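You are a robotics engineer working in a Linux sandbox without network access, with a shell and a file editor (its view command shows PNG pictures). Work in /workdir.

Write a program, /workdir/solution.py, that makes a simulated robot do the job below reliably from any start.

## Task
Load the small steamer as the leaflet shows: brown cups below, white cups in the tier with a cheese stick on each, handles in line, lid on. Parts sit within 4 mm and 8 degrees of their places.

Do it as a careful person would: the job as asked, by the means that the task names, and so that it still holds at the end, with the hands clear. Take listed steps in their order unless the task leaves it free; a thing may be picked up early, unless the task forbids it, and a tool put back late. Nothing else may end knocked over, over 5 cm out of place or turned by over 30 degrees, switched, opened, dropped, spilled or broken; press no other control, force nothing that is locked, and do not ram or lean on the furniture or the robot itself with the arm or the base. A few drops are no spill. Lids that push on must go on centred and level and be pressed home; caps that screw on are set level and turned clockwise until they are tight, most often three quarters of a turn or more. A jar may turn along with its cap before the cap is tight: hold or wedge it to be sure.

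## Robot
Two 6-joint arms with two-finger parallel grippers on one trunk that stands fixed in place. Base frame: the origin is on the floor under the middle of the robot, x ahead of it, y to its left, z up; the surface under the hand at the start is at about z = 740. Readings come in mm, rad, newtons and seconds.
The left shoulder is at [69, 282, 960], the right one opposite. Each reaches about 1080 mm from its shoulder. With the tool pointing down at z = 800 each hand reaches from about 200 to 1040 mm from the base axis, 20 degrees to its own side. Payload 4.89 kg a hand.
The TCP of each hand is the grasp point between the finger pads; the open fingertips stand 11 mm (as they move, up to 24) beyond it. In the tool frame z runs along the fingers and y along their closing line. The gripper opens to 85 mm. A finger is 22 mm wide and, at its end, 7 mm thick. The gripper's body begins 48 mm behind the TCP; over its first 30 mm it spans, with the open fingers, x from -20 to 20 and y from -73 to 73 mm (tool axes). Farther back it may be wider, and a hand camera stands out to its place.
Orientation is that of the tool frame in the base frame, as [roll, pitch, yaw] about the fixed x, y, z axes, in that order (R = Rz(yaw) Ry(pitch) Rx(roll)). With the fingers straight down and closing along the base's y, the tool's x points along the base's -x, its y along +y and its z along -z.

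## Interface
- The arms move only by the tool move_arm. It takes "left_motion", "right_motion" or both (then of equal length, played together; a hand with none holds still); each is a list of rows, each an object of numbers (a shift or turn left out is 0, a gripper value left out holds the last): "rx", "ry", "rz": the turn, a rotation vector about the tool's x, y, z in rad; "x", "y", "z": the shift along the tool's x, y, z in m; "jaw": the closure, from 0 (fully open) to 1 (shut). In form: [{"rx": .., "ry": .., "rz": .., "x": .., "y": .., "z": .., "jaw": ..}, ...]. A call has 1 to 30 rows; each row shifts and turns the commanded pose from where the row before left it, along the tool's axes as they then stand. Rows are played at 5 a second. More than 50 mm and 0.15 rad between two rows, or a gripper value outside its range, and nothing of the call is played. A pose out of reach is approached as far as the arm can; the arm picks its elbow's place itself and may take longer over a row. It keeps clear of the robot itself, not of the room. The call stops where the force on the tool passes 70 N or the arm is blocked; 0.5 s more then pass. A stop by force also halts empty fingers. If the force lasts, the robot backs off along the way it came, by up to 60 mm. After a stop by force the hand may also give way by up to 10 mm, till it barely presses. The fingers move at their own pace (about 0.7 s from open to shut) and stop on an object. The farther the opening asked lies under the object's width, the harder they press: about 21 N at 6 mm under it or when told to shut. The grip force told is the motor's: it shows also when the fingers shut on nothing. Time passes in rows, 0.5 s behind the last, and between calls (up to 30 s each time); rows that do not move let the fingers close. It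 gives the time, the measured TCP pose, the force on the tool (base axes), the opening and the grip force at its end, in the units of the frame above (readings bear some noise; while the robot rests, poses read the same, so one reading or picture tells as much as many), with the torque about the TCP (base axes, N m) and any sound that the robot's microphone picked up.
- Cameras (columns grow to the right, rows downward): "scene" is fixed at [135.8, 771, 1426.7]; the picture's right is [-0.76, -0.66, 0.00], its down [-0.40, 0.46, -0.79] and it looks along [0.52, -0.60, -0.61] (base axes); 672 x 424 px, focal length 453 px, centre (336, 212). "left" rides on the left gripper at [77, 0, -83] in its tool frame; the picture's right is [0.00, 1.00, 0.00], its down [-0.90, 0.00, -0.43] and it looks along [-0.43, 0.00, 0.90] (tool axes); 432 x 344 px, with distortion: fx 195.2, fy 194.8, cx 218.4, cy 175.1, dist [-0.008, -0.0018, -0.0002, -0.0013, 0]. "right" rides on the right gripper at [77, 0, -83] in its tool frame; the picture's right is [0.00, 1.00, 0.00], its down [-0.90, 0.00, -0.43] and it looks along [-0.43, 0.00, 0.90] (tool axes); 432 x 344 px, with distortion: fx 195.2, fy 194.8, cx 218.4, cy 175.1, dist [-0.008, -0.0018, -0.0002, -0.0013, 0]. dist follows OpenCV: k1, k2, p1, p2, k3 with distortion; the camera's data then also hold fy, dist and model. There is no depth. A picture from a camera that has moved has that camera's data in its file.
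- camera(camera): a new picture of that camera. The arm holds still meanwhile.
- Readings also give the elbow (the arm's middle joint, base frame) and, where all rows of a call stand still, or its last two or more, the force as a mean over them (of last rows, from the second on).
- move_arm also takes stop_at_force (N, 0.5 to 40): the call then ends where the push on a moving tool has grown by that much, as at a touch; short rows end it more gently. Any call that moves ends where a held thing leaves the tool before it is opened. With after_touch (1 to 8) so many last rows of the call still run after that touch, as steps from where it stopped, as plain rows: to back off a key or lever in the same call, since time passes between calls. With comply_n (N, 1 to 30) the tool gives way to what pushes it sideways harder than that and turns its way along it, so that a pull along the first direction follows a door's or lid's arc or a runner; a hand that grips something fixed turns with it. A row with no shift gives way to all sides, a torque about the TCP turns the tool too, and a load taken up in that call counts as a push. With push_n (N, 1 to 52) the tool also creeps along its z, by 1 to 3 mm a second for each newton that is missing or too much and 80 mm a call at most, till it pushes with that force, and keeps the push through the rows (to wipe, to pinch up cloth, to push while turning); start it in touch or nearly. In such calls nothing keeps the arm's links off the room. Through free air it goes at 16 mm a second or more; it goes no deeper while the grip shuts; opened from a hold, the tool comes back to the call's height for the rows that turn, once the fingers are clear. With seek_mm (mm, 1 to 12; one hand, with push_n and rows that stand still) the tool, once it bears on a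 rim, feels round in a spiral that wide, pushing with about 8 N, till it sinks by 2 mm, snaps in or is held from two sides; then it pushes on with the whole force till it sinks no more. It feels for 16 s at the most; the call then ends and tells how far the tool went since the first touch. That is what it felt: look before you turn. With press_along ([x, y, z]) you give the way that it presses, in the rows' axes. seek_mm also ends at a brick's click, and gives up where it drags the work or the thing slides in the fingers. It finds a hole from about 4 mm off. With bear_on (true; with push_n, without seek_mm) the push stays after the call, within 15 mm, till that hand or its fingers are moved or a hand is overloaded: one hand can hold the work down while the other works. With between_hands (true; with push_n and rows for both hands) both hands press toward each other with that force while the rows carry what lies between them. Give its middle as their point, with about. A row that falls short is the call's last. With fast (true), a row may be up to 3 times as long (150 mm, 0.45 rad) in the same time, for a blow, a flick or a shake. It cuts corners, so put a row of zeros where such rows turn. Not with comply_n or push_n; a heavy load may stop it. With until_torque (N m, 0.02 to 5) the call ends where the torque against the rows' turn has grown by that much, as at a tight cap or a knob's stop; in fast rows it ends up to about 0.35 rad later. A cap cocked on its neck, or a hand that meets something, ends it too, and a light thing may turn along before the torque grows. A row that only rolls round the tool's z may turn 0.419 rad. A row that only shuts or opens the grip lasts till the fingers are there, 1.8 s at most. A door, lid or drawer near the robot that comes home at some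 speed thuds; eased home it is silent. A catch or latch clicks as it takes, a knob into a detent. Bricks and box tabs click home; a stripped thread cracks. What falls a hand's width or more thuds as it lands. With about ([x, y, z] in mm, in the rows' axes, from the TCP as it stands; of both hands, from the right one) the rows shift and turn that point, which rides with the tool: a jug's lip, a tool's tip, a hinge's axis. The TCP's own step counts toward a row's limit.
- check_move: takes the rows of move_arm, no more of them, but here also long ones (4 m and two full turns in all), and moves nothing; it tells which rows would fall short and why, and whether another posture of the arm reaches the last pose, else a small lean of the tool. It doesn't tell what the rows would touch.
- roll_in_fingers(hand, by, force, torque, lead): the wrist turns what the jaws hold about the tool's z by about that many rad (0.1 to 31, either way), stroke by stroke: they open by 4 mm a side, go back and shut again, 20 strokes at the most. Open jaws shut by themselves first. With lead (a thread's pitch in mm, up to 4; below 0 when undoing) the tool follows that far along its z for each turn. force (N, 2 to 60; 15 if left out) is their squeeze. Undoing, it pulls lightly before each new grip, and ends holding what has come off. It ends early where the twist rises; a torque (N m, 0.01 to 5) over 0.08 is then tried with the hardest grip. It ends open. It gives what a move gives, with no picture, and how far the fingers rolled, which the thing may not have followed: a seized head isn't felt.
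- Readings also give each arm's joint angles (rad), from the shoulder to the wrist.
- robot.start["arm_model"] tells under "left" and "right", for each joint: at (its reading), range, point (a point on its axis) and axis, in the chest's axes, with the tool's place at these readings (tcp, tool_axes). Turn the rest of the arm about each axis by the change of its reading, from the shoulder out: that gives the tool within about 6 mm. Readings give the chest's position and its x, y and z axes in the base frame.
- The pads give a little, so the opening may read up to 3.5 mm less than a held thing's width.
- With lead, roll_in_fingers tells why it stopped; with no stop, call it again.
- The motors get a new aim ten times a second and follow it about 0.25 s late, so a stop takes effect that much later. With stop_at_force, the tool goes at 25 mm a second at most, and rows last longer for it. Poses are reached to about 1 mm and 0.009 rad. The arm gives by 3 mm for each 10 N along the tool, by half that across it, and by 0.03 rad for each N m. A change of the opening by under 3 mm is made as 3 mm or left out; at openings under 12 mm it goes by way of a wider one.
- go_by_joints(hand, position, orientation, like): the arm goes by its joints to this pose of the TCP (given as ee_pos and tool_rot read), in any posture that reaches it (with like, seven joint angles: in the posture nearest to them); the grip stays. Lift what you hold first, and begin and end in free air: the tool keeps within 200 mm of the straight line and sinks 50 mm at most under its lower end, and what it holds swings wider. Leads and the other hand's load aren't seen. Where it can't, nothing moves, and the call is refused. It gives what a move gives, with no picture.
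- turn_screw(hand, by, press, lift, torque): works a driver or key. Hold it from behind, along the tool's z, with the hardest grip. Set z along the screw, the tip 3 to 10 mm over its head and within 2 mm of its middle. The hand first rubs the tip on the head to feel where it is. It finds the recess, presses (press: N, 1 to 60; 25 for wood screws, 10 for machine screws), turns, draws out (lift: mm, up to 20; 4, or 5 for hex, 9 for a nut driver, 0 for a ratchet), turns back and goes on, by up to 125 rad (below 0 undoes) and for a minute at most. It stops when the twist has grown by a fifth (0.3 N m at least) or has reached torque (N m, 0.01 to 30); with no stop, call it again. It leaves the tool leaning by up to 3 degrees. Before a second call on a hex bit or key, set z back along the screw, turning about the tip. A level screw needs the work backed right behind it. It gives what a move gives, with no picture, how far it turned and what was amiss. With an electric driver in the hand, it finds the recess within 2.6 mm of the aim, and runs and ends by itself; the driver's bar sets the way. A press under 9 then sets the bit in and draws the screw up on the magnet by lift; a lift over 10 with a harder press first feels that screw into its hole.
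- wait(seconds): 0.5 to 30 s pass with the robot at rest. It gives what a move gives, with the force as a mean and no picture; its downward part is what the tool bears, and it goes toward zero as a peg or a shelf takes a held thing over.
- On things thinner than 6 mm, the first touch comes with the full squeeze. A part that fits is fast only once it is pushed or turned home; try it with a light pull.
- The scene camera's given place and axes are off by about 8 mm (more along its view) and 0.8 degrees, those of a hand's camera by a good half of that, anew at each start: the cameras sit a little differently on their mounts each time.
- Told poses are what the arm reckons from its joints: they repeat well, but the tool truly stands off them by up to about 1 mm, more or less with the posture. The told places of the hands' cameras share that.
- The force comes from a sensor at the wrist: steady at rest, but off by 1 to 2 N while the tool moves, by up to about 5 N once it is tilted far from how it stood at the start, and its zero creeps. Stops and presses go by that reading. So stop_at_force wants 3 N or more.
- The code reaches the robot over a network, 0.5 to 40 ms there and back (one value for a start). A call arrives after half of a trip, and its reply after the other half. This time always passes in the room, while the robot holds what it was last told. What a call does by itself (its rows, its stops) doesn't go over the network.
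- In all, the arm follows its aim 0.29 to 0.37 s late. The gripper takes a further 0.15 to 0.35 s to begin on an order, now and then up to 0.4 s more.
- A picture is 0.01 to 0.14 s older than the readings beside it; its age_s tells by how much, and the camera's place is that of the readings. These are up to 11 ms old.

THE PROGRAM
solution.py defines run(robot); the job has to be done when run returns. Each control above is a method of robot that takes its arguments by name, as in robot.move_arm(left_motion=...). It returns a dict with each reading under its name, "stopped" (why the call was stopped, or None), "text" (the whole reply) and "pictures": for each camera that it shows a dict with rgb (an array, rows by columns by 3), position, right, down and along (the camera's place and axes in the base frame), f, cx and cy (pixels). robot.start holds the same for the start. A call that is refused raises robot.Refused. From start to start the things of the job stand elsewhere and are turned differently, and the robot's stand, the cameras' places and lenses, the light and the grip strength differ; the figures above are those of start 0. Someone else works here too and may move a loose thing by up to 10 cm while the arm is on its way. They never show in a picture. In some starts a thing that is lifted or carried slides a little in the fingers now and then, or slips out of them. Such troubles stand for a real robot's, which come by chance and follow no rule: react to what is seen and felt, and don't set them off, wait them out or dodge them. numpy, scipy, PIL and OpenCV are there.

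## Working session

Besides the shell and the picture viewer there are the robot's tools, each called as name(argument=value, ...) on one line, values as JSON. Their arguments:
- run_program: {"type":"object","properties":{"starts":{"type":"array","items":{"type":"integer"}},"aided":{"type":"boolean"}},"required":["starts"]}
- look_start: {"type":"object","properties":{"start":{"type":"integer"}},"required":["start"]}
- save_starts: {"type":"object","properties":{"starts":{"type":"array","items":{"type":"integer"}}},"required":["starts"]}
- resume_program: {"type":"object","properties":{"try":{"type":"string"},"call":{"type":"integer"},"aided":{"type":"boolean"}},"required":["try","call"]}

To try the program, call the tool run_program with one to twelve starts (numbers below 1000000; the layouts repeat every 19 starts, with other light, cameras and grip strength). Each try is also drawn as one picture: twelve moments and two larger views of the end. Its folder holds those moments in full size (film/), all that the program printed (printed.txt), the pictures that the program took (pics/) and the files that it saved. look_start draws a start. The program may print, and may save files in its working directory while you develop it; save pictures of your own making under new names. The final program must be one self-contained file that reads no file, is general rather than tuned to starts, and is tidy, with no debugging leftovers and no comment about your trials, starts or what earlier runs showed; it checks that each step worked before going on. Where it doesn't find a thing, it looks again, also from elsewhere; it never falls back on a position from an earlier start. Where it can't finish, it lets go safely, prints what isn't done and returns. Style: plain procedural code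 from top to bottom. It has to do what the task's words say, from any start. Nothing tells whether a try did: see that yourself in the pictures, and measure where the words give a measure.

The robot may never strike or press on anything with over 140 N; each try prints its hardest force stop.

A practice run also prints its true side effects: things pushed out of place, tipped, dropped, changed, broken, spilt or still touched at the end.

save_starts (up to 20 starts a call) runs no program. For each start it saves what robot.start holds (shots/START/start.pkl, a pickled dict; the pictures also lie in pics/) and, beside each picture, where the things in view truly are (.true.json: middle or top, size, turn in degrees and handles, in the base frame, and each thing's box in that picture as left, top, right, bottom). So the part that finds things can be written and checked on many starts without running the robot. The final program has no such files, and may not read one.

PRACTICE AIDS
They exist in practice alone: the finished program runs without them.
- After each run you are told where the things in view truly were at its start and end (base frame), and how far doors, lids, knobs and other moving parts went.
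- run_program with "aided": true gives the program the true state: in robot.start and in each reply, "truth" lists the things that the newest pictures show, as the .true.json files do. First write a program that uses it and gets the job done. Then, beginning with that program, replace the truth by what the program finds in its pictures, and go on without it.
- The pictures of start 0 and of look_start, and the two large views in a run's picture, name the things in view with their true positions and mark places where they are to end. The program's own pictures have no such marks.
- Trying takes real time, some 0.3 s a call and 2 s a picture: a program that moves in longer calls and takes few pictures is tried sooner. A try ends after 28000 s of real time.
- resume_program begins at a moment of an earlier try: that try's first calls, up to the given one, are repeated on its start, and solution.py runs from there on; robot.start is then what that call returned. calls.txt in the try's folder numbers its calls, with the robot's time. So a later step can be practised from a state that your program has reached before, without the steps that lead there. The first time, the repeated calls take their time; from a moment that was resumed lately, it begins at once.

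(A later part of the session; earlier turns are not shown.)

```bash
cd /workdir && cat src/b_cam.py src/c_see.py
```

```text
# ---------------------------------------------------------------- cameras

def told_mount(hand):
    """Place and axes of a hand's camera in the tool frame, as the robot tells them."""
    picture = state.robot.start["pictures"][hand]
    p, R = tool_pose(hand)
    axes = np.column_stack([picture["right"], picture["down"], picture["along"]])
    return R.T @ (picture["position"] - p), Rotation.from_matrix(R.T @ axes).as_matrix()


def snap(hand):
    """A picture with the tool's pose; "log" holds the logarithms of its colours."""
    picture = state.robot.camera(camera=hand)["pictures"][hand]
    p, R = tool_pose(hand)
    return {"hand": hand, "p": p, "R": R, "opening": opening_of(hand), "holes": [],
            "log": np.log(cv2.GaussianBlur(picture["rgb"].astype(np.float32), (0, 0), 0.6) + 8),
            "focal": np.array([picture["f"], picture.get("fy", picture["f"])]),
            "centre": np.array([picture["cx"], picture["cy"]]),
            "dist": np.array(picture.get("dist", np.zeros(5)), float)}


def camera_pose(shot):
    p, R = state.mount[shot["hand"]]
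    return shot["p"] + shot["R"] @ p, shot["R"] @ R


def project(shot, points):
    eye, axes = camera_pose(shot)
    q = (points - eye) @ axes
    depth = np.maximum(q[..., 2], 0.4 * length(q))
    x, y = q[..., 0] / depth, q[..., 1] / depth
    k1, k2, p1, p2, k3 = shot["dist"]
    r2 = x * x + y * y
    radial = 1 + r2 * (k1 + r2 * (k2 + r2 * k3))
    bent = [x * radial + 2 * p1 * x * y + p2 * (r2 + 2 * x * x), y * radial + p1 * (r2 + 2 * y * y) + 2 * p2 * x * y]
    return np.stack(bent, -1) * shot["focal"] + shot["centre"]


def on_level(shot, pixels, z):
    """Where the rays through pixels meet the level z."""
    eye, axes = camera_pose(shot)
    flat = (np.reshape(pixels, (-1, 1, 2)) - shot["centre"]) / shot["focal"]
    flat = cv2.undistortPoints(flat, np.eye(3), shot["dist"]).reshape(-1, 2)
    rays = np.column_stack([flat, np.ones(len(flat))]) @ axes.T
    return eye + rays * (z - eye[2]) / np.minimum(rays[:, 2:], -0.05)


def pixel_values(image, pixels, outside=None):
    """Values of an image at a table of pixels; beyond its edge the edge's values, or outside."""
    border = cv2.BORDER_REPLICATE if outside is None else cv2.BORDER_CONSTANT
    return cv2.remap(image, pixels.astype(np.float32), None, cv2.INTER_LINEAR, borderMode=border, borderValue=outside)


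def sample(shot, image, points, outside=None):
    return pixel_values(image, project(shot, points), outside)


def plane_grid(p, R, half, step):
    u = np.arange(-half, half + step / 2, step)
    return p + u[None, :, None] * R[:, 0] + u[:, None, None] * R[:, 1]


def unhidden(shot):
    """Mask of the pixels that the hand itself does not cover."""
    mask = np.ones(shot["log"].shape[:2], np.float32)
    tip, half = fingertip(shot["opening"]), shot["opening"] / 2
    boxes = [((-21, 21), (-40, 40), (-62, -48))]
    for side in (-1, 1):
        boxes.append(((-12, 12), (side * (half - 1), side * (half + 8)), (tip - 40, tip + 1)))
        boxes.append(((-21, 21), (side * (half - 1), side * (half + 33)), (-62, tip - 35)))
        boxes.append(((-21, 21), (side * 10, side * 72), (-70, tip - 55)))
    for box in boxes:
        corners = placed(np.array(np.meshgrid(*box)).reshape(3, -1).T, shot["p"], shot["R"])
        cv2.fillConvexPoly(mask, cv2.convexHull(project(shot, corners).astype(np.int32)), 0)
    return mask


def viewpoints(hand, target, distance):
    """Reachable, free tool poses from which the target shows above the fingers, and how steep each view is."""
    eye, axes = state.mount[hand]
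    lean, spin = (a.ravel() for a in np.meshgrid(np.arange(-20.0, 51, 5), np.arange(-165.0, 166, 15)))
    out = heading(target - state.shoulder[hand]) - np.degrees(ARM_OFFSET[hand] / gap(target, state.shoulder[hand]))
    R = pointing_down(out, lean) @ turn(Z, spin)
    sight = (R @ axes @ turn(X, 13.0))[..., 2]
    p = target - distance * sight - R @ eye
    good = reachable(hand, p, R, 8) & (sight[:, 2] < -0.6)
    p, R, sight = p[good], R[good], sight[good]
    good = clearance(hand, p, R, FULL_OPENING, obstacles()).min(-1) > 20
    return p[good], R[good], np.degrees(np.arccos(-sight[good, 2]))


def look_at(hand, target, distance, unlike=()):
    """Take a picture of a place from nearly straight above, or with the hand turned and tilted unlike in other shots."""
    use(hand)
    p, R, slant = viewpoints(hand, target, distance)
    if len(p) == 0:
        raise Trouble(f"the {hand} hand cannot look at {np.round(target)}")
    cost = slant + 0.06 * abs(arm_posture(hand, p, R)[1] - arm_posture(hand, *tool_pose(hand))[1])
    if unlike:
        differences = [length((R - shot["R"])[..., 0]) + 2.5 * length((R - shot["R"])[..., 2]) for shot in unlike]
        cost = np.maximum(slant - 28, 0) / 5 - np.min(differences, 0)
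    best = np.argmin(cost)
    travel(hand, p[best], R[best], FULL_OPENING)
    return snap(hand)


# ---------------------------------------------------------------- the pot and the tier

SIX = np.arange(0.0, 360, 60)
HOLES = np.vstack([np.zeros(3), circle(20, SIX), circle(94, np.arange(0, 360, 20))]
                  + [np.vstack([seat, seat + circle(12.5, SIX)]) for seat in circle(SEAT_RADIUS, SIX)])


def spot_map(shot, grid, step):
    """How much each point of a grid looks like a hole: a round spot that is darker or redder than the metal."""
    patch = sample(shot, shot["log"], grid)
    spots = 0
    for channel in (-patch[..., 2], patch[..., 0] - patch[..., 2]):
        smooth = cv2.GaussianBlur(channel, (0, 0), 1.9 / step)
        xx, yy, xy = (cv2.Sobel(smooth, -1, *order) / step ** 2 for order in ((2, 0), (0, 2), (1, 1)))
        spots = spots + np.maximum(-(xx + yy) / 2 - np.hypot((xx - yy) / 2, xy), 0)
    return spots * sample(shot, unhidden(shot), grid, 0)


def search_plate(shot, kind, around, half):
    """Best match of the hole pattern on the level of a point, and its score; the yaw holds up to sixths of a turn."""
    step, size = 1.25, 78
    grid = plane_grid(around, np.eye(3), half + size * step, step)
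    spots = cv2.GaussianBlur(np.minimum(spot_map(shot, grid, step) / 0.05, 1), (0, 0), 0.8)
    spots -= cv2.GaussianBlur(spots, (0, 0), 5)
    best = (-np.inf, None)
    for yaw in np.arange(0, 60, 2.0):
        cells = np.round(HOLES @ turn(Z, yaw).T / step).astype(int) + size
        pattern = np.zeros((2 * size + 1, 2 * size + 1), np.float32)
        pattern[cells[:, 1], cells[:, 0]] = 1 / len(HOLES)
        _, score, _, (col, row) = cv2.minMaxLoc(cv2.matchTemplate(spots, pattern, cv2.TM_CCORR))
        if score > best[0]:
            best = (score, thing(kind, grid[row + size, col + size], turn(Z, yaw)))
    return best


def find_holes(shot, plate, within):
    """Numbers and pixels of the holes that show near where the plate's pose puts them."""
    step, half = 0.5, 106
    spots = spot_map(shot, plane_grid(plate["p"], plate["R"], half, step), step)
    reach, offsets = int(within / step), np.arange(-6, 7)
    numbers, found = [], []
    for number, (col, row) in enumerate(np.round((HOLES[:, :2] + half) / step).astype(int)):
        window = spots[row - reach:row + reach + 1, col - reach:col + reach + 1]
        peak = np.array(np.unravel_index(window.argmax(), window.shape)) - reach
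        if window.max() > 0.04 and abs(peak).max() < reach:
            row, col = row + peak[0], col + peak[1]
            weight = np.maximum(spots[row - 6:row + 7, col - 6:col + 7] - 0.3 * window.max(), 0)
            middle = np.array([weight.sum(0) @ offsets, weight.sum(1) @ offsets]) / weight.sum() + (col, row)
            numbers.append(number)
            found.append([*(middle * step - half), 0])
    return np.array(numbers, int), project(shot, placed(np.reshape(found, (-1, 3)), plate["p"], plate["R"]))


def shifted(item, change):
    """A thing moved by (x, y, z) and turned by a rotation vector in degrees; or a stack of such."""
    spin = Rotation.from_rotvec(change[..., 3:], degrees=True).as_matrix()
    return thing(item["kind"], item["p"] + change[..., :3], spin @ item["R"])


def fit_plate(shot, plate, leeway):
    """The plate's pose from its holes, and the numbers of those that agree; leeway holds six spreads."""
    fitted, agreeing = plate, np.array([], int)
    for within in (5.0, 2.5):
        numbers, pixels = find_holes(shot, fitted, within)
        if len(numbers) < 6:
            return plate, numbers[:0]

        def misfit(change):
            moved = shifted(plate, change)
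            return np.append(project(shot, placed(HOLES[numbers], moved["p"], moved["R"])) - pixels,
                             0.4 * change / leeway)

        fit = least_squares(misfit, np.zeros(6), loss="soft_l1", f_scale=0.4)
        fitted = shifted(plate, fit.x)
        agreeing = numbers[length(fit.fun[:-6].reshape(-1, 2)) < 0.9]
    return fitted, agreeing


def line_up_with_handles(shots, plate):
    """Of the three ways to read the hole pattern, the one that has dark handles on its x axis."""
    bars = np.array([(side * HANDLE_RADIUS, t, RIM_OVER_PLATE[plate["kind"]] - 11)
                     for side in (-1, 1) for t in np.linspace(-24, 24, 9)])
    options = turn(Z, SIX[:3]) @ plate["R"]
    darkness = 0
    for shot in shots:
        light = shot["log"].mean(-1)
        on, inside, outside = (placed(bars * [scale, 1, 1], plate["p"], options) for scale in (1, 0.9, 1.1))
        around = np.minimum(sample(shot, light, inside), sample(shot, light, outside))
        seen = np.min([sample(shot, unhidden(shot), points, 0) for points in (on, inside, outside)], 0)
        darkness = darkness + (np.clip(around - sample(shot, light, on), -0.3, 1) * seen).mean(1)
    return thing(plate["kind"], plate["p"], options[np.argmax(darkness)])


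def calibrate(hand, pot):
    """Fit the camera's true mount to views of the pot's plate from several sides; returns the pot's pose."""
    told, shots, sightings = state.mount[hand], [], []
    for number, distance in enumerate((260, 220, 250, 210, 270, 220, 250, 230, 240)):
        shot = look_at(hand, pot["p"] + circle(40, 137 * number), distance, shots)
        shots.append(shot)
        guess = max((search_plate(shot, "pot", pot["p"] + dz * Z, 25) for dz in (-10, -5, 0, 5, 10)),
                    key=lambda match: match[0])[1]
        guess["R"] = turn(Z, yaw_of(pot) + wrap(yaw_of(guess) - yaw_of(pot), 60))
        plate, agreeing = fit_plate(shot, guess, np.array([10, 10, 10, 2, 2, 5]))
        if len(agreeing) >= 30:
            sightings.append((shot, *find_holes(shot, plate, 2.0)))
        if len(sightings) == 6:
            break
    if len(sightings) < 4:
        raise Trouble(f"the {hand} camera does not see the pot's plate well enough")

    def misfit(change):
        state.mount[hand] = (told[0] + change[:3], told[1] @ Rotation.from_rotvec(change[3:6], True).as_matrix())
        moved = shifted(pot, np.array([*change[6:9], 0, 0, change[9]]))
        errors = [project(shot, placed(HOLES[numbers], moved["p"], moved["R"])) - pixels
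                  for shot, numbers, pixels in sightings]
        return np.vstack(errors).ravel()

    fit = least_squares(misfit, np.zeros(10), loss="soft_l1", f_scale=0.4)
    rise = state.board["p"][2] + PLATE_HEIGHT["pot"] - pot["p"][2]
    if abs(fit.x[8] - rise) < 3:
        fit = least_squares(lambda change: np.append(misfit(change), 30 * (change[8] - rise)),
                            np.r_[fit.x[:8], rise, fit.x[9]], loss="soft_l1", f_scale=0.4)
    if np.median(abs(misfit(fit.x))) > 0.5:
        state.mount[hand] = told
        raise Trouble(f"the {hand} camera's views of the pot do not agree")
    return line_up_with_handles(shots, shifted(pot, np.array([*fit.x[6:9], 0, 0, fit.x[9]])))

# ---------------------------------------------------------------- colours and edges

def tints(log):
    """How much redder than green, and greener than blue, a picture or its samples are."""
    return log[..., :2] - log[..., 1:]


def ramp(value, none, full):
    return np.clip((value - none) / (full - none), 0, 1)


def likeness(shot, kind):
    """How much each pixel has the colour of a kind of thing, judged against the board's wood."""
    red, yellow = np.moveaxis(tints(shot["log"]) - state.wood[shot["hand"]], -1, 0)
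    if kind == "brown cup":
        return ramp(red, 0.15, 0.35)
    if kind == "stick":
        return ramp(yellow - 1.2 * np.maximum(abs(red + 0.06) - 0.08, 0), 0.08, 0.34)
    return ramp(yellow - 0.38 * np.minimum(red, 0), -0.04, -0.10)


def in_sight(shot, points, hiding):
    """Which of a table of points are in the picture, and hidden neither by the hand nor by the given round things."""
    eye = camera_pose(shot)[0]
    seen = sample(shot, unhidden(shot), points, 0) > 0.99
    for item in hiding:
        radius = CUP_RIM if item["kind"] in CUPS else RIM_RADIUS
        top = item["p"][2] + RIM_OVER_PLATE.get(item["kind"], CUP_HEIGHT)
        share = np.clip((top - points[..., 2:]) / (eye[2] - points[..., 2:]), 0, 1)
        within = gap(np.linspace(points, points + (eye - points) * share, 5), item["p"]) < radius
        open_to_above = points[..., 2] > item["p"][2] - 2 if item["kind"] != "lid" else points[..., 2] > top
        seen &= within.all(0) & open_to_above | ~within.any(0)
    return seen


def arcs(radius, z, count, sign=0):
    """Edge runs around a circle."""
    angles = (np.arange(3.0 * count) * 120 / count).reshape(count, 3)
    return [(circle(radius, run, z), circle(1.0, run + 90), z * Z, sign) for run in angles]


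def edges(kind, eye):
    """The edges that show from eye, in the thing's own axes, as runs of three points.

    Returns the points, their directions, a point on the inner side of each run, and whether the picture gets
    brighter (1) or darker (-1) toward that side, or may do either (0).
    """
    runs = []
    if kind == "stick":
        centre = STICK_SIZE * Z / 2
        for along, a, b in ((X, Y, Z), (Y, Z, X), (Z, X, Y)):
            for faces in ([a, b], [a, -b], [-a, b], [-a, -b]):
                middle = centre + np.sum(faces, 0) * STICK_SIZE / 2
                if np.prod(np.array(faces) @ (eye - middle)) < 0:
                    points = middle + np.outer([-0.3, 0, 0.3], along) * STICK_SIZE
                    runs += [(points, np.tile(along, (3, 1)), centre, 0)] * (2 if along is Y else 1)
    elif kind == "lid":
        for radius, z in LID_CIRCLES:
            runs += arcs(radius, z, int(radius / 4))
    else:
        flare = (CUP_RIM - CUP_FOOT) / CUP_HEIGHT
        mouth, bottom = eye[2] > CUP_HEIGHT + 0.15 * length(eye), eye[2] < 0
        circles = [(arcs(CUP_RIM, CUP_HEIGHT, 16, int(mouth and kind == "white cup")), mouth), (arcs(CUP_FOOT, 0, 16), bottom)]
        for around, whole in circles:
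            runs += [run for run in around if whole or circle(1.0, heading(run[0][1]), -flare) @ eye > CUP_FOOT]
        runs += arcs(CUP_MOUTH, CUP_HEIGHT, 16, -1) if mouth else []
        turning = (CUP_FOOT + flare * eye[2]) / length(eye[:2])
        if abs(turning) < 0.9:
            for angle in heading(eye) + np.degrees(np.arccos(turning)) * np.array([-1, 1]):
                for z in np.linspace(3, CUP_HEIGHT - 5, 6).reshape(2, 3):
                    runs.append((circle(CUP_FOOT + flare * z, angle, z), np.tile(circle(flare, angle, 1.0), (3, 1)),
                                 z[1] * Z, 0))
    return [np.array(part) for part in zip(*runs)]


def best_change(score, spreads, axes):
    """The shift and turn with the highest score, by sampling ever closer around the best ones so far.

    The six spreads are taken along the given axes. The score gets a stack of changes and a width that shrinks to 0.
    """
    draws = np.random.default_rng(0).uniform(-1.7, 1.7, (9, 160, 6))
    frame = np.kron(np.eye(2), axes)
    mean, scatter = np.zeros(6), np.diag(spreads) @ frame.T
    for number, draw in enumerate(draws):
        changes = mean + draw @ scatter
        elite = changes[np.argsort(-score(changes, 0.5 ** number))[:20]]
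        mean = elite.mean(0)
        _, sizes, directions = np.linalg.svd(elite - mean, full_matrices=False)
        scatter = sizes[:, None] * directions / np.sqrt(len(elite)) * 1.25
    return mean


def fit_edges(shot, item, spreads, by_colour=False, axes=np.eye(3), held=False):
    """A cup, a stick or the lid moved onto the picture's edges, and how strong these are, from 0 to 1.

    By colour, only steps from the thing's own colour to another count as edges. On a brown cup, white glints count
    as dark, lest they be taken for its rim.
    """
    p, R, eye = item["p"], item["R"], camera_pose(shot)[0]
    by_colour = by_colour or item["kind"] == "stick"
    points, directions, inner, signs = edges(item["kind"], (eye - p) @ R)
    shows = in_sight(shot, placed(points, p, R), [] if held or item["kind"] == "lid" else known(*BIG)).all(1)
    shows &= (signs >= 0) | (not by_colour)
    if shows.mean() < 0.25:
        return item, 0.0
    model = np.concatenate([points, points + directions, inner[:, None]], 1)[shows]
    signs = signs[shows]
    if by_colour:
        image = likeness(shot, item["kind"])
    else:
        image = np.dstack([shot["log"].mean(-1), tints(shot["log"]) * 1.5])
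        if item["kind"] == "brown cup":
            image[..., 0] += 5 * np.clip(image[..., 1] / 1.5 - state.wood[shot["hand"]][0] - 0.2, -0.3, 0)
    blur = max(spreads[:3]) * shot["focal"][0] / length(eye - p) * (1 if by_colour else 0.25)
    doubt = np.divide(0.004, np.square(spreads), out=np.zeros(6), where=np.array(spreads) > 0)

    def score(changes, width):
        poses = shifted(item, changes)
        pixels = project(shot, placed(model.reshape(-1, 3), poses["p"], poses["R"])).reshape(len(changes), -1, 7, 2)
        on, along, within = pixels[:, :, :3], pixels[:, :, 3:6] - pixels[:, :, :3], pixels[:, :, 6:] - pixels[:, :, :3]
        inward = along[..., ::-1] * [1, -1] / length(along)[..., None] * (0.7 + 0.6 * by_colour + blur * width)
        inward *= np.sign((inward * within).sum(-1, keepdims=True))
        step = np.subtract(*(pixel_values(image, (on + side * inward).reshape(len(changes), -1, 2)) for side in (1, -1)))
        if not by_colour:
            step = step.reshape(len(changes), -1, 3, 3).mean(2)
            step = np.tanh(np.where(signs, signs * step[..., 0], length(step)) / 0.25)
        return step.mean(1) - np.square(changes @ np.kron(np.eye(2), axes)) @ doubt

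    change = best_change(score, spreads, axes)
    return shifted(item, change), score(change[None], 0)[0]


# ---------------------------------------------------------------- finding things

def middle_of(item):
    return item["p"] + item["R"][..., 2] * {"stick": STICK_SIZE[2], "lid": 0}.get(item["kind"], CUP_HEIGHT) / 2


def floor_under(kind, place):
    """Height of what a small thing rests on there: a cup's batter, a vessel's plate, the board or the table."""
    floors = [item["p"][2] for item in known("pot", "tier") if gap(place, item["p"]) < RIM_RADIUS]
    floors += [cup["p"][2] + BATTER_HEIGHT for cup in known(*CUPS)
               if kind == "stick" and tilt_of(cup) < 45 and gap(place, cup["p"]) < CUP_MOUTH - 6]
    return max(floors + [state.board["p"][2] if board_distance(place) < 3 else state.table])


def resting(kind, place, floor, yaw=0.0, tilt=0.0):
    """A thing at rest on a level, with its middle over a place."""
    R = turn(Z, yaw) @ turn(Y, tilt)
    p = np.array([*place[:2], floor + CUP_FOOT * np.sin(np.radians(tilt)) + PLATE_HEIGHT.get(kind, 0)])
    p[:2] -= R[:2, 2] * CUP_HEIGHT / 2
    return thing(kind, p, R)


def find_board(shots, around):
    """The board's pose: where its outline holds the most wood and the least of the green table."""
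    step, half = 2.0, 680
    grid = plane_grid(around, np.eye(3), half, step)
    seen = [sample(shot, unhidden(shot), grid, 0) for shot in shots]
    wood = sum(np.clip(8 * tints(sample(shot, shot["log"], grid))[..., 0], -1, 1) * mask
               for shot, mask in zip(shots, seen)) / (sum(seen) + 0.1)
    size = tuple(int(cells) // 2 * 2 + 1 for cells in 2 * BOARD_HALF / step)
    best = (-np.inf, None)
    for yaw in np.arange(-10.0, 10.2, 0.5):
        turned = cv2.warpAffine(wood, cv2.getRotationMatrix2D((half / step, half / step), yaw, 1), wood.shape)
        _, score, _, (col, row) = cv2.minMaxLoc(cv2.boxFilter(turned, -1, size, borderType=cv2.BORDER_CONSTANT))
        if score > best[0]:
            best = (score, thing("board", around + turn(Z, yaw) @ (grid[row, col] - around), turn(Z, yaw)))
    return best[1]


def table_margin(shots):
    """How far the green table goes on in front of the board."""
    margins = np.arange(6.0, 90, 1.5)
    strip = np.stack(np.broadcast_arrays(-BOARD_HALF[0] - margins[:, None], np.linspace(-1, 1, 60) * BOARD_HALF[1],
                                         -BOARD_THICKNESS), -1)
    strip = placed(strip, state.board["p"], state.board["R"])
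    red = np.hstack([np.where(in_sight(shot, strip, []), tints(sample(shot, shot["log"], strip))[..., 0], np.nan)
                     for shot in shots])
    red = np.nanmedian(red, 1)
    return margins[np.argmax(red[2:] - red[:-2]) + 1]


def wood_tint(shots):
    spots = np.array([[(x, y, 0) for x in np.linspace(-0.9, 0.9, 15) for y in np.linspace(-0.9, 0.9, 35)]])
    spots = placed(spots * np.append(BOARD_HALF, 0), state.board["p"], state.board["R"])
    tint = np.vstack([tints(sample(shot, shot["log"], spots))[in_sight(shot, spots, [])] for shot in shots])
    return np.median(tint[(tint[:, 0] > 0.03) & (tint[:, 1] > 0.12)], 0)


def find_vessel(kind, shots, z, levels=(0,)):
    """The best match of a vessel's plate in any of the pictures, if it is a clear one."""
    matches = [search_plate(shot, kind, on_level(shot, shot["centre"], z + level)[0], 280)
               for shot in shots for level in levels]
    score, vessel = max(matches, key=lambda match: match[0])
    return vessel if score > 0.2 else None


def find_lid(shots):
    """The lid on the board, by its black knob, its grey metal and its circles, if it shows clearly."""
    best = (0.8, None)
    for shot in shots:
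        grid = plane_grid(state.board["p"] + KNOB_MIDDLE * Z, np.eye(3), 580, 3.0)
        light = sample(shot, shot["log"], grid).mean(-1)
        dark = cv2.GaussianBlur(light, (0, 0), 9) - cv2.GaussianBlur(light, (0, 0), 3)
        dark *= cv2.erode(sample(shot, unhidden(shot), grid, 0), np.ones((9, 9))) * (board_distance(grid) < 60)
        for vessel in known("pot", "tier"):
            dark *= gap(grid, vessel["p"]) > 1.8 * RIM_RADIUS
        for _ in range(3):
            knob = grid[np.unravel_index(dark.argmax(), dark.shape)]
            lid, strength = fit_edges(shot, thing("lid", knob - KNOB_MIDDLE * Z, np.eye(3)), [4, 4, 0, 0, 0, 0])
            score = (dark.max() + 2 * strength) * colour_share(shot, lid)
            if score > best[0]:
                best = (score, lid)
            dark *= gap(grid, knob) > 40
    return best[1]


def colour_share(shot, item):
    """How much of a cup, a stick or the lid has its colour."""
    if item["kind"] == "stick":
        points = np.array([(x, y, 8) for x in (-3, 3) for y in (-8, 0, 8)])
    elif item["kind"] == "lid":
        points = circle(LID_CIRCLES[2][0], np.arange(0, 360, 15), LID_CIRCLES[2][1])
    else:
        rings = [(15, 27), (19, 29), (23, 30)] if tilt_of(item) < 45 else [(13, 5), (14, 15), (16, 25)]
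        points = np.vstack([circle(radius, np.arange(0, 360, 30), z) for radius, z in rings])
    return sample(shot, likeness(shot, item["kind"]), placed(points, item["p"], item["R"])[None]).mean()


def shows_whole(shot, item):
    """Whether a cup or a stick would be in plain view, near enough and not seen from the side."""
    middle, eye = middle_of(item), camera_pose(shot)[0]
    radius, heights = (12, [[2], [5]]) if item["kind"] == "stick" else (25, [[12], [16]])
    around = middle + circle(radius, np.arange(0, 360, 30), np.array(heights))
    hiding = [other for other in known(*BIG, *CUPS) if other["kind"] in BIG or gap(middle_of(other), middle) > 30]
    return gap(middle, eye) < min(250, 1.1 * (eye[2] - middle[2])) and in_sight(shot, around, hiding).mean() > 0.9


def rim_map(shot, grid, step):
    """How much each point of a grid looks like the middle of a cup's thin, bright rim."""
    light = sample(shot, shot["log"], grid).mean(-1)
    total = 0
    for angle in np.arange(0.0, 360, 20):
        inside, on, outside = (
            cv2.warpAffine(light, np.column_stack([np.eye(2), circle(-radius / step, angle)[:2]]), light.shape,
                           borderMode=cv2.BORDER_REPLICATE) for radius in (20.4, 23.2, 26.5))
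        total = total + np.clip((on - np.maximum(inside, outside)) / 0.06, -1, 1)
    return total / 18


def seen_size(kind, lying):
    """Height over the floor and radius of the patch that a small thing shows from above."""
    return (8, 6) if kind == "stick" else (21, 15) if lying else (CUP_HEIGHT, 21)


def likely_places(shot, kind, vessel, lying):
    """Middles of the patches that look like a kind of thing, in a vessel or else on and beside the board."""
    eye, step = camera_pose(shot)[0], 1.5
    height, radius = seen_size(kind, lying)
    if vessel:
        height += BATTER_HEIGHT if kind == "stick" else 0
        grid = plane_grid(vessel["p"] + height * Z, np.eye(3), 130, step)
        free = gap(grid, vessel["p"]) < RIM_RADIUS - 3
    else:
        grid = plane_grid(np.append(eye[:2], state.board["p"][2] + height), np.eye(3), 280, step)
        behind = eye + (grid - eye) * (eye[2] - state.table) / (eye[2] - grid[..., 2:])
        front = ((behind if lying else grid) - state.board["p"]) @ state.board["R"][:, 0] + BOARD_HALF[0]
        free = (front > 3 - state.margin) & (board_distance(grid) < 90) & (leaflet_distance(behind) > 0)
        for item in known(*BIG):
            free &= gap(grid, item["p"]) > RIM_RADIUS + 3
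    free &= in_sight(shot, grid, known(*BIG))
    for cup in known(*CUPS) if lying else ():
        free &= (gap(grid, cup["p"]) > CUP_RIM + 8) | (tilt_of(cup) > 45)
    disc = cv2.getStructuringElement(cv2.MORPH_ELLIPSE, (int(2 * radius / step) + 1,) * 2).astype(np.float32)
    score = cv2.filter2D(sample(shot, likeness(shot, kind), grid) * free, -1, disc / disc.sum())
    if kind == "white cup" and not lying:
        score *= ramp(rim_map(shot, grid, step), -0.2, 0.8)
    places = []
    while score.max() > 0.35 and len(places) < 12:
        peak = grid[np.unravel_index(score.argmax(), score.shape)]
        weight = np.maximum(score - 0.8 * score.max(), 0) * (gap(grid, peak) < 15)
        places.append(np.tensordot(weight, grid, 2) / weight.sum())
        score[gap(grid, places[-1]) < radius + 17] = 0
    return places


def rests(shot, kind, place, lying):
    """The spots, with their floors, where a small thing that is seen at a place may be resting."""
    eye, height = camera_pose(shot)[0], seen_size(kind, lying)[0]
    ray = (place - eye) / (place[2] - eye[2])
    spots = []
    for floor in {floor_under(kind, place + ray * dz) for dz in range(-30, 31, 5)}:
        spot = eye + ray * (floor + height - eye[2])
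        if any(floor_under(kind, near) == floor for near in spot + circle(3, SIX)):
            spots.append((spot, floor))
    return spots


def holes_show_through(shot, item):
    """Whether holes of a plate have been seen in the picture where a cup would hide them."""
    if item["kind"] == "stick" or not shot["holes"]:
        return False
    middle = middle_of(item)
    return (gap(on_level(shot, np.array(shot["holes"]), middle[2]), middle) < CUP_FOOT - 2).sum() >= 2


def identify(shot, kind, place, lying):
    """The cup or the stick that explains the picture at a place, if any."""
    if kind == "stick":
        yaws, wide, fine, needed = (0, 90), [2, 2, 0, 0, 0, 30], [1.5, 1.5, 0, 0, 0, 8], 0.35
    elif lying:
        yaws, wide, fine, needed = range(0, 360, 30), [7, 7, 0, 0, 0, 15], [2, 2, 0, 0, 0, 5], 0.45
    elif kind == "brown cup":
        yaws, wide, fine, needed = (0,), [4, 4, 0, 0, 0, 0], [1.5, 1.5, 0, 0, 0, 0], 0.5
    else:
        yaws, wide, fine, needed = (0,), [2, 2, 0, 0, 0, 0], [1, 1, 0, 0, 0, 0], 0.18
    best = None
    for spot, floor in rests(shot, kind, place, lying):
        guesses = [resting(kind, spot, floor, yaw, CUP_LYING_TILT * lying) for yaw in yaws]
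        item = max((fit_edges(shot, guess, wide) for guess in guesses), key=lambda fit: fit[1])[0]
        item, strength = fit_edges(shot, item, fine)
        item["dbg"] = (strength, colour_share(shot, item))
        coloured = colour_share(shot, item) > (0.15 if kind == "brown cup" and not lying else 0.6)
        if strength > needed and coloured and not holes_show_through(shot, item):
            best, needed = dict(item, strength=strength, range=length(item["p"] - camera_pose(shot)[0])), strength
    return best
```

```bash
cd /workdir && cat src/d_plan.py src/e_track.py
```

```text
# ---------------------------------------------------------------- choosing grasps

def hold(kind, point, R, on_pad, width, handicap):
    """A way to hold a thing: its pose in the tool frame, when the tool has the axes R in the thing's frame.

    The thing's point lies at on_pad, measured from the middle of the fingertips.
    """
    p = np.asarray(on_pad) + fingertip(width) * Z - R.T @ point
    return dict(thing(kind, p, R.T), width=width, handicap=handicap)


def holds(kind):
    ways = []
    for tilt in np.arange(-50.0, 51, 5):
        R, handicap = pointing_down(0, tilt), (tilt / 100) ** 2 + 0.1 * max(tilt / 40, 0) ** 2
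        sine, cosine = np.sin(np.radians(tilt)), np.cos(np.radians(tilt))
        if kind == "lid":
            ways.append(hold(kind, KNOB_MIDDLE * Z, R, -11 * Z, 2 * KNOB_RADIUS, handicap))
        elif kind == "stick":
            for yaw, width, low, extra in ((90, STICK_SIZE[0], 2.2, 0), (0, STICK_SIZE[1], 6.2, 1.5)):
                corner = -11 * np.sign(tilt) * min(abs(tilt) / 30, 0.75)
                point = (low + 11 * abs(sine) - abs(corner * sine)) * Z
                ways.append(hold(kind, point, pointing_down(yaw, tilt), -corner * X, width, handicap + extra))
        elif kind == "tier":
            for angle in (40, 65, 90, 115, 140) if abs(tilt) in (0, 15, 30) else ():
                point = circle(RIM_RADIUS - 1.8, angle, RIM_OVER_PLATE["tier"])
                ways += [hold(kind, point, pointing_down(angle + side, tilt), -31 * Z, 4.0, handicap) for side in (-90, 90)]
        else:
            for depth, aside, extra in ((13, 0, 0), (9.5, 0, 0.15), (9, 5, 0.3), (7, 0, 0.5), (9, 7, 0.55), (6.5, 5.5, 0.6)):
                on_pad = aside * np.sign(tilt) * X - depth * Z
                ways.append(hold(kind, CUP_HEIGHT * Z, R, on_pad, 2 * CUP_RIM, handicap + extra))
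    return sorted(ways, key=lambda way: way["handicap"])


def tool_for(load, p, R):
    """Tool pose that puts a load, given in the tool frame, at a pose or at a stack of poses."""
    tool_R = R @ load["R"].T
    return p - tool_R @ load["p"], tool_R


def best_pose(hand, load, target, opening, without):
    """Of the tool poses that have the load at the target, alike by its symmetry, the one with the most room.

    Returns a cost, which is infinite if there is no such pose, and the target turned to suit.
    """
    spins = (0.0, 180.0) if load["kind"] in ("stick", "tier") else np.arange(0.0, 360, 7.5)
    frames = target["R"] @ turn(Z, spins)
    p, R = tool_for(load, target["p"], frames)
    hover = p + HOVER[load["kind"]] * Z
    good = reachable(hand, p, R, 6) & reachable(hand, hover, R, 6) & (R[:, 2, 2] < -0.55)
    if not good.any():
        return np.inf, None
    frames, p, R, hover = frames[good], p[good], R[good], hover[good]
    rings = obstacles(without)
    room = clearance(hand, p, R, opening, rings[beside(target["p"], rings) < np.where(rings[:, 4] > target["p"][2] + 40, 300, 170)])
    stretch, roll, _ = arm_posture(hand, hover, R)
    cost = np.exp(-room / 3).sum(-1) + np.exp((stretch - ARM_REACH) / 8) + 0.03 * (roll / 180) ** 2 + R[:, 2, 1] ** 2
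    cost += 0.04 * length(R[..., 0] - tool_pose(hand)[1][:, 0])
    cost[room.min(-1) < 1] = np.inf
    return cost.min(), thing(target["kind"], target["p"], frames[np.argmin(cost)])


def pick_pose(hand, load, item):
    return best_pose(hand, load, item, load["width"] + 2 * PLAY[item["kind"]][0 if is_loose(item) else 1],
                     [item, *under(item)])


def put_pose(hand, load, goal, item=None):
    return best_pose(hand, load, goal, load["width"] + 2 * PLAY[goal["kind"]][1], [item, *under(goal)])


def is_loose(item):
    """Whether a thing stands on the board or the table, not in or on a vessel."""
    return not any(other is not item and gap(other["p"], item["p"]) < RIM_RADIUS + 40 * (item["kind"] in BIG)
                   and other["p"][2] < item["p"][2] + 5 for other in known("pot", "tier"))


def under(item):
    """The cup that a stick lies on, if any, as a list."""
    return [cup for cup in state.things if item["kind"] == "stick" and cup["kind"] == "white cup"
            and gap(cup["p"], item["p"]) < CUP_MOUTH]


def plan(items, goal):
    """The hand, the item and the hold that get one of the items to the goal best, or None."""
    least, best = np.inf, None
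    for load in holds(goal["kind"]):
        for hand in HANDS:
            cost = load["handicap"] + 0.08
            if cost < least:
                cost += put_pose(hand, load, goal, items[0])[0]
            for item in items if cost < least else ():
                total = cost + pick_pose(hand, load, item)[0] - 0.08
                if total < least:
                    least, best = total, (hand, item, load)
    return best


# ---------------------------------------------------------------- keeping track

def among(item, items):
    return any(item is other for other in items)


def forget(item):
    state.things = [other for other in state.things if other is not item]


def missing():
    """The kinds of which not all things are known or in a hand."""
    held = state.held.load["kind"] if state.held else None
    return [kind for kind in BIG + SMALL if len(known(kind)) + (kind == held) < (6 if kind in SMALL else 1)]


def steamer():
    """The uppermost vessel of the steamer as it stands so far."""
    return known("tier" if "tier" in state.done else "pot")[0]


def uncovered(vessel):
    return not any(gap(item["p"], vessel["p"]) < RIM_RADIUS and item["p"][2] > vessel["p"][2] + 20 for item in known(*BIG))


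def within(item, vessel):
    return gap(item["p"], vessel["p"]) < RIM_RADIUS and -5 < item["p"][2] - vessel["p"][2] < TIER_OVER_POT - 5


def relocate(vessel, pose):
    """Give a vessel a new pose, and take along what it holds, and the pot under a tier that is seated."""
    p, spin = vessel["p"], pose["R"] @ vessel["R"].T
    for item in state.things:
        if within(item, vessel) or "tier" in state.done and gap(item["p"], p) < RIM_RADIUS:
            item.update(p=pose["p"] + spin @ (item["p"] - p), R=spin @ item["R"])


def plate_in(shot, vessel, guess, free, hiding=()):
    """The vessel's pose from its holes, if enough of those that should show lie near where the guess has them.

    A free vessel may be tilted, and may have anything beneath its holes.
    """
    fitted, agreeing = fit_plate(shot, guess, np.array([5, 5, 5, 3, 3, 3] if free else [3, 3, 1, 0.01, 0.01, 2]))
    holes = placed(HOLES, fitted["p"], fitted["R"])
    cups = [thing(cup["kind"], fitted["p"] + fitted["R"] @ ((cup["p"] - vessel["p"]) @ vessel["R"]), cup["R"])
            for cup in known(*CUPS) if within(cup, vessel)] + list(hiding)
    expected = in_sight(shot, holes[None], [fitted, *cups])[0]
    for cup in cups:
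        expected &= gap(holes, cup["p"]) > CUP_RIM
    fitted["dbg"] = (len(agreeing), expected.sum(), expected[agreeing].sum())
    if expected[agreeing].sum() < max(7, (0.25 if free else 0.45) * expected.sum()):
        return None
    shot["holes"] += list(project(shot, holes[agreeing]))
    return fitted if free else thing(fitted["kind"], fitted["p"], turn(Z, yaw_of(fitted)))


def measure(shot, item, guess=None, hiding=()):
    """Bring the pose of the pot, the tier or the lid up to date; tells whether the picture shows it about there."""
    free = item["kind"] not in state.done and not is_loose(item)
    if item["kind"] == "lid":
        fitted, strength = fit_edges(shot, guess or item, [2.5, 2.5, 2.5, 2, 2, 0] if free else [3, 3, 0, 0, 0, 0])
        state.plate_dbg = [round(strength, 2), round(colour_share(shot, fitted), 2)]
        if strength < 0.3:
            return False
        item.update(fitted)
        return True
    fitted = plate_in(shot, item, guess or item, free, hiding)
    if fitted:
        relocate(item, fitted)
    return fitted is not None


def same_thing(a, b):
    """Whether two sightings are too near each other to be two things, allowing for a mistaken floor."""
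    reach = 12.5 if a["kind"] == "stick" else 35
    return gap(middle_of(a), middle_of(b)) < reach + min(abs(a["p"][2] - b["p"][2]), 12)


def differs(a, b):
    turned = a["kind"] == "stick" and abs(wrap(yaw_of(a) - yaw_of(b), 180)) > 15
    return turned or length(middle_of(a) - middle_of(b)) > 4 or abs(tilt_of(a) - tilt_of(b)) > 30


def observe_kind(shot, kind, vessel, tipped):
    """Bring the things of one kind up to date, in a vessel or else on the board; tipped adds a search for lying cups."""
    here = [item for item in known(kind) if (within(item, vessel) if vessel else is_loose(item))]
    watched = [item for item in here if shows_whole(shot, item)]
    places = [(place, False) for place in likely_places(shot, kind, vessel, False)]
    for item in watched:
        lying = tilt_of(item) > 45
        place = np.append(middle_of(item)[:2], floor_under(kind, middle_of(item)) + seen_size(kind, lying)[0])
        if lying or not any(length(place - other) < 3 for other, _ in places):
            places.append((place, lying))
    if tipped and kind in CUPS:
        places += [(place, True) for place in likely_places(shot, kind, vessel, True)]
    found = [item for place, lying in places if (item := identify(shot, kind, place, lying)) and shows_whole(shot, item)]
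    kept = []
    for item in sorted(found, key=lambda item: (tilt_of(item) > 45, -item["strength"])):
        if any(same_thing(item, other) for other in kept):
            continue
        kept.append(item)
        old = next((other for other in here if same_thing(item, other)), None)
        if old is None:
            state.things.append(item)
        elif item["range"] < old["range"] * (2 if differs(item, old) else 1.3):
            old.update(item)
    for item in watched:
        near = length(item["p"] - camera_pose(shot)[0]) < 1.3 * max(item["range"], 200)
        if not any(same_thing(item, other) for other in kept) and (near or colour_share(shot, item) < 0.1):
            forget(item)


def observe(shot, vessel=None, tipped=()):
    """Bring the cups and sticks on the board, and in a vessel that has been measured in this picture, up to date."""
    for kind in SMALL:
        if vessel and kind in (SMALL[1:] if "tier" in state.done else SMALL[:1]):
            observe_kind(shot, kind, vessel, kind in tipped)
        if kind not in state.done:
            observe_kind(shot, kind, None, kind in tipped)


def look_from_either(place, distance):
    """A picture of a place by the hand on its side, or else by the other one; a hand that holds something stays."""
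    hands = HANDS if (place - state.board["p"]) @ state.board["R"][:, 1] > 0 else HANDS[::-1]
    for hand in hands:
        if not (state.held and state.held.hand == hand) and len(viewpoints(hand, place, distance)[0]):
            return look_at(hand, place, distance)
    return None


def inspect(item):
    """Look at the pot, the tier or the lid from above, follow it if it has moved, and see what it holds."""
    for distance in (240, 340, 240, 400, 260):
        shot = look_from_either(item["p"] + (40 * Z if item["kind"] == "lid" else 0), distance)
        if shot and measure(shot, item) and distance < 300:
            return observe(shot, item if item["kind"] != "lid" and uncovered(item) else None, missing())
        if shot and distance > 300:
            follow(shot, item)
    if item["kind"] != "pot" and item["kind"] not in state.done:
        forget(item)
    raise Trouble(f"the {item['kind']} is not where it was")


def follow(shot, item):
    """Find the pot, the tier or the lid anew in a picture of where it was."""
    if item["kind"] == "lid":
        guess = find_lid([shot]) if is_loose(item) else None
        return guess and measure(shot, item, guess)
    guess = search_plate(shot, item["kind"], item["p"], 140)[1]
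    return measure(shot, item, line_up_with_handles([shot], guess))


def on_board(x, y):
    return state.board["p"] + state.board["R"] @ [x, y, 0]


def notice_big(shots):
    """Add the tier and the lid to the known things, if they are missing and stand on the board in the pictures."""
    if "tier" in missing():
        tier = find_vessel("tier", shots, state.board["p"][2] + PLATE_HEIGHT["tier"])
        if tier and gap(tier["p"], known("pot")[0]["p"]) > 1.9 * RIM_RADIUS:
            state.things.append(line_up_with_handles(shots, tier))
    if "lid" in missing():
        state.things += filter(None, [find_lid(shots)])


def search(near=()):
    """Look at ever more places until nothing is missing."""
    views = [(place, 300) for place in near]
    if set(missing()) & set(BIG):
        views += [(on_board(70, y), 380) for y in (-330, 330, -150, 150)]
    views += [(on_board(-195, y), 280) for y in (-420, -280, -140, 0, 140, 280, 420)]
    views += [(on_board(x, y), 320) for x in (-60, 140) for y in (450, 170, -170, -450)]
    for place, distance in views:
        shot = missing() and look_from_either(place, distance)
        if shot:
            notice_big([shot])
            observe(shot)
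            observe(shot, None, missing())
```

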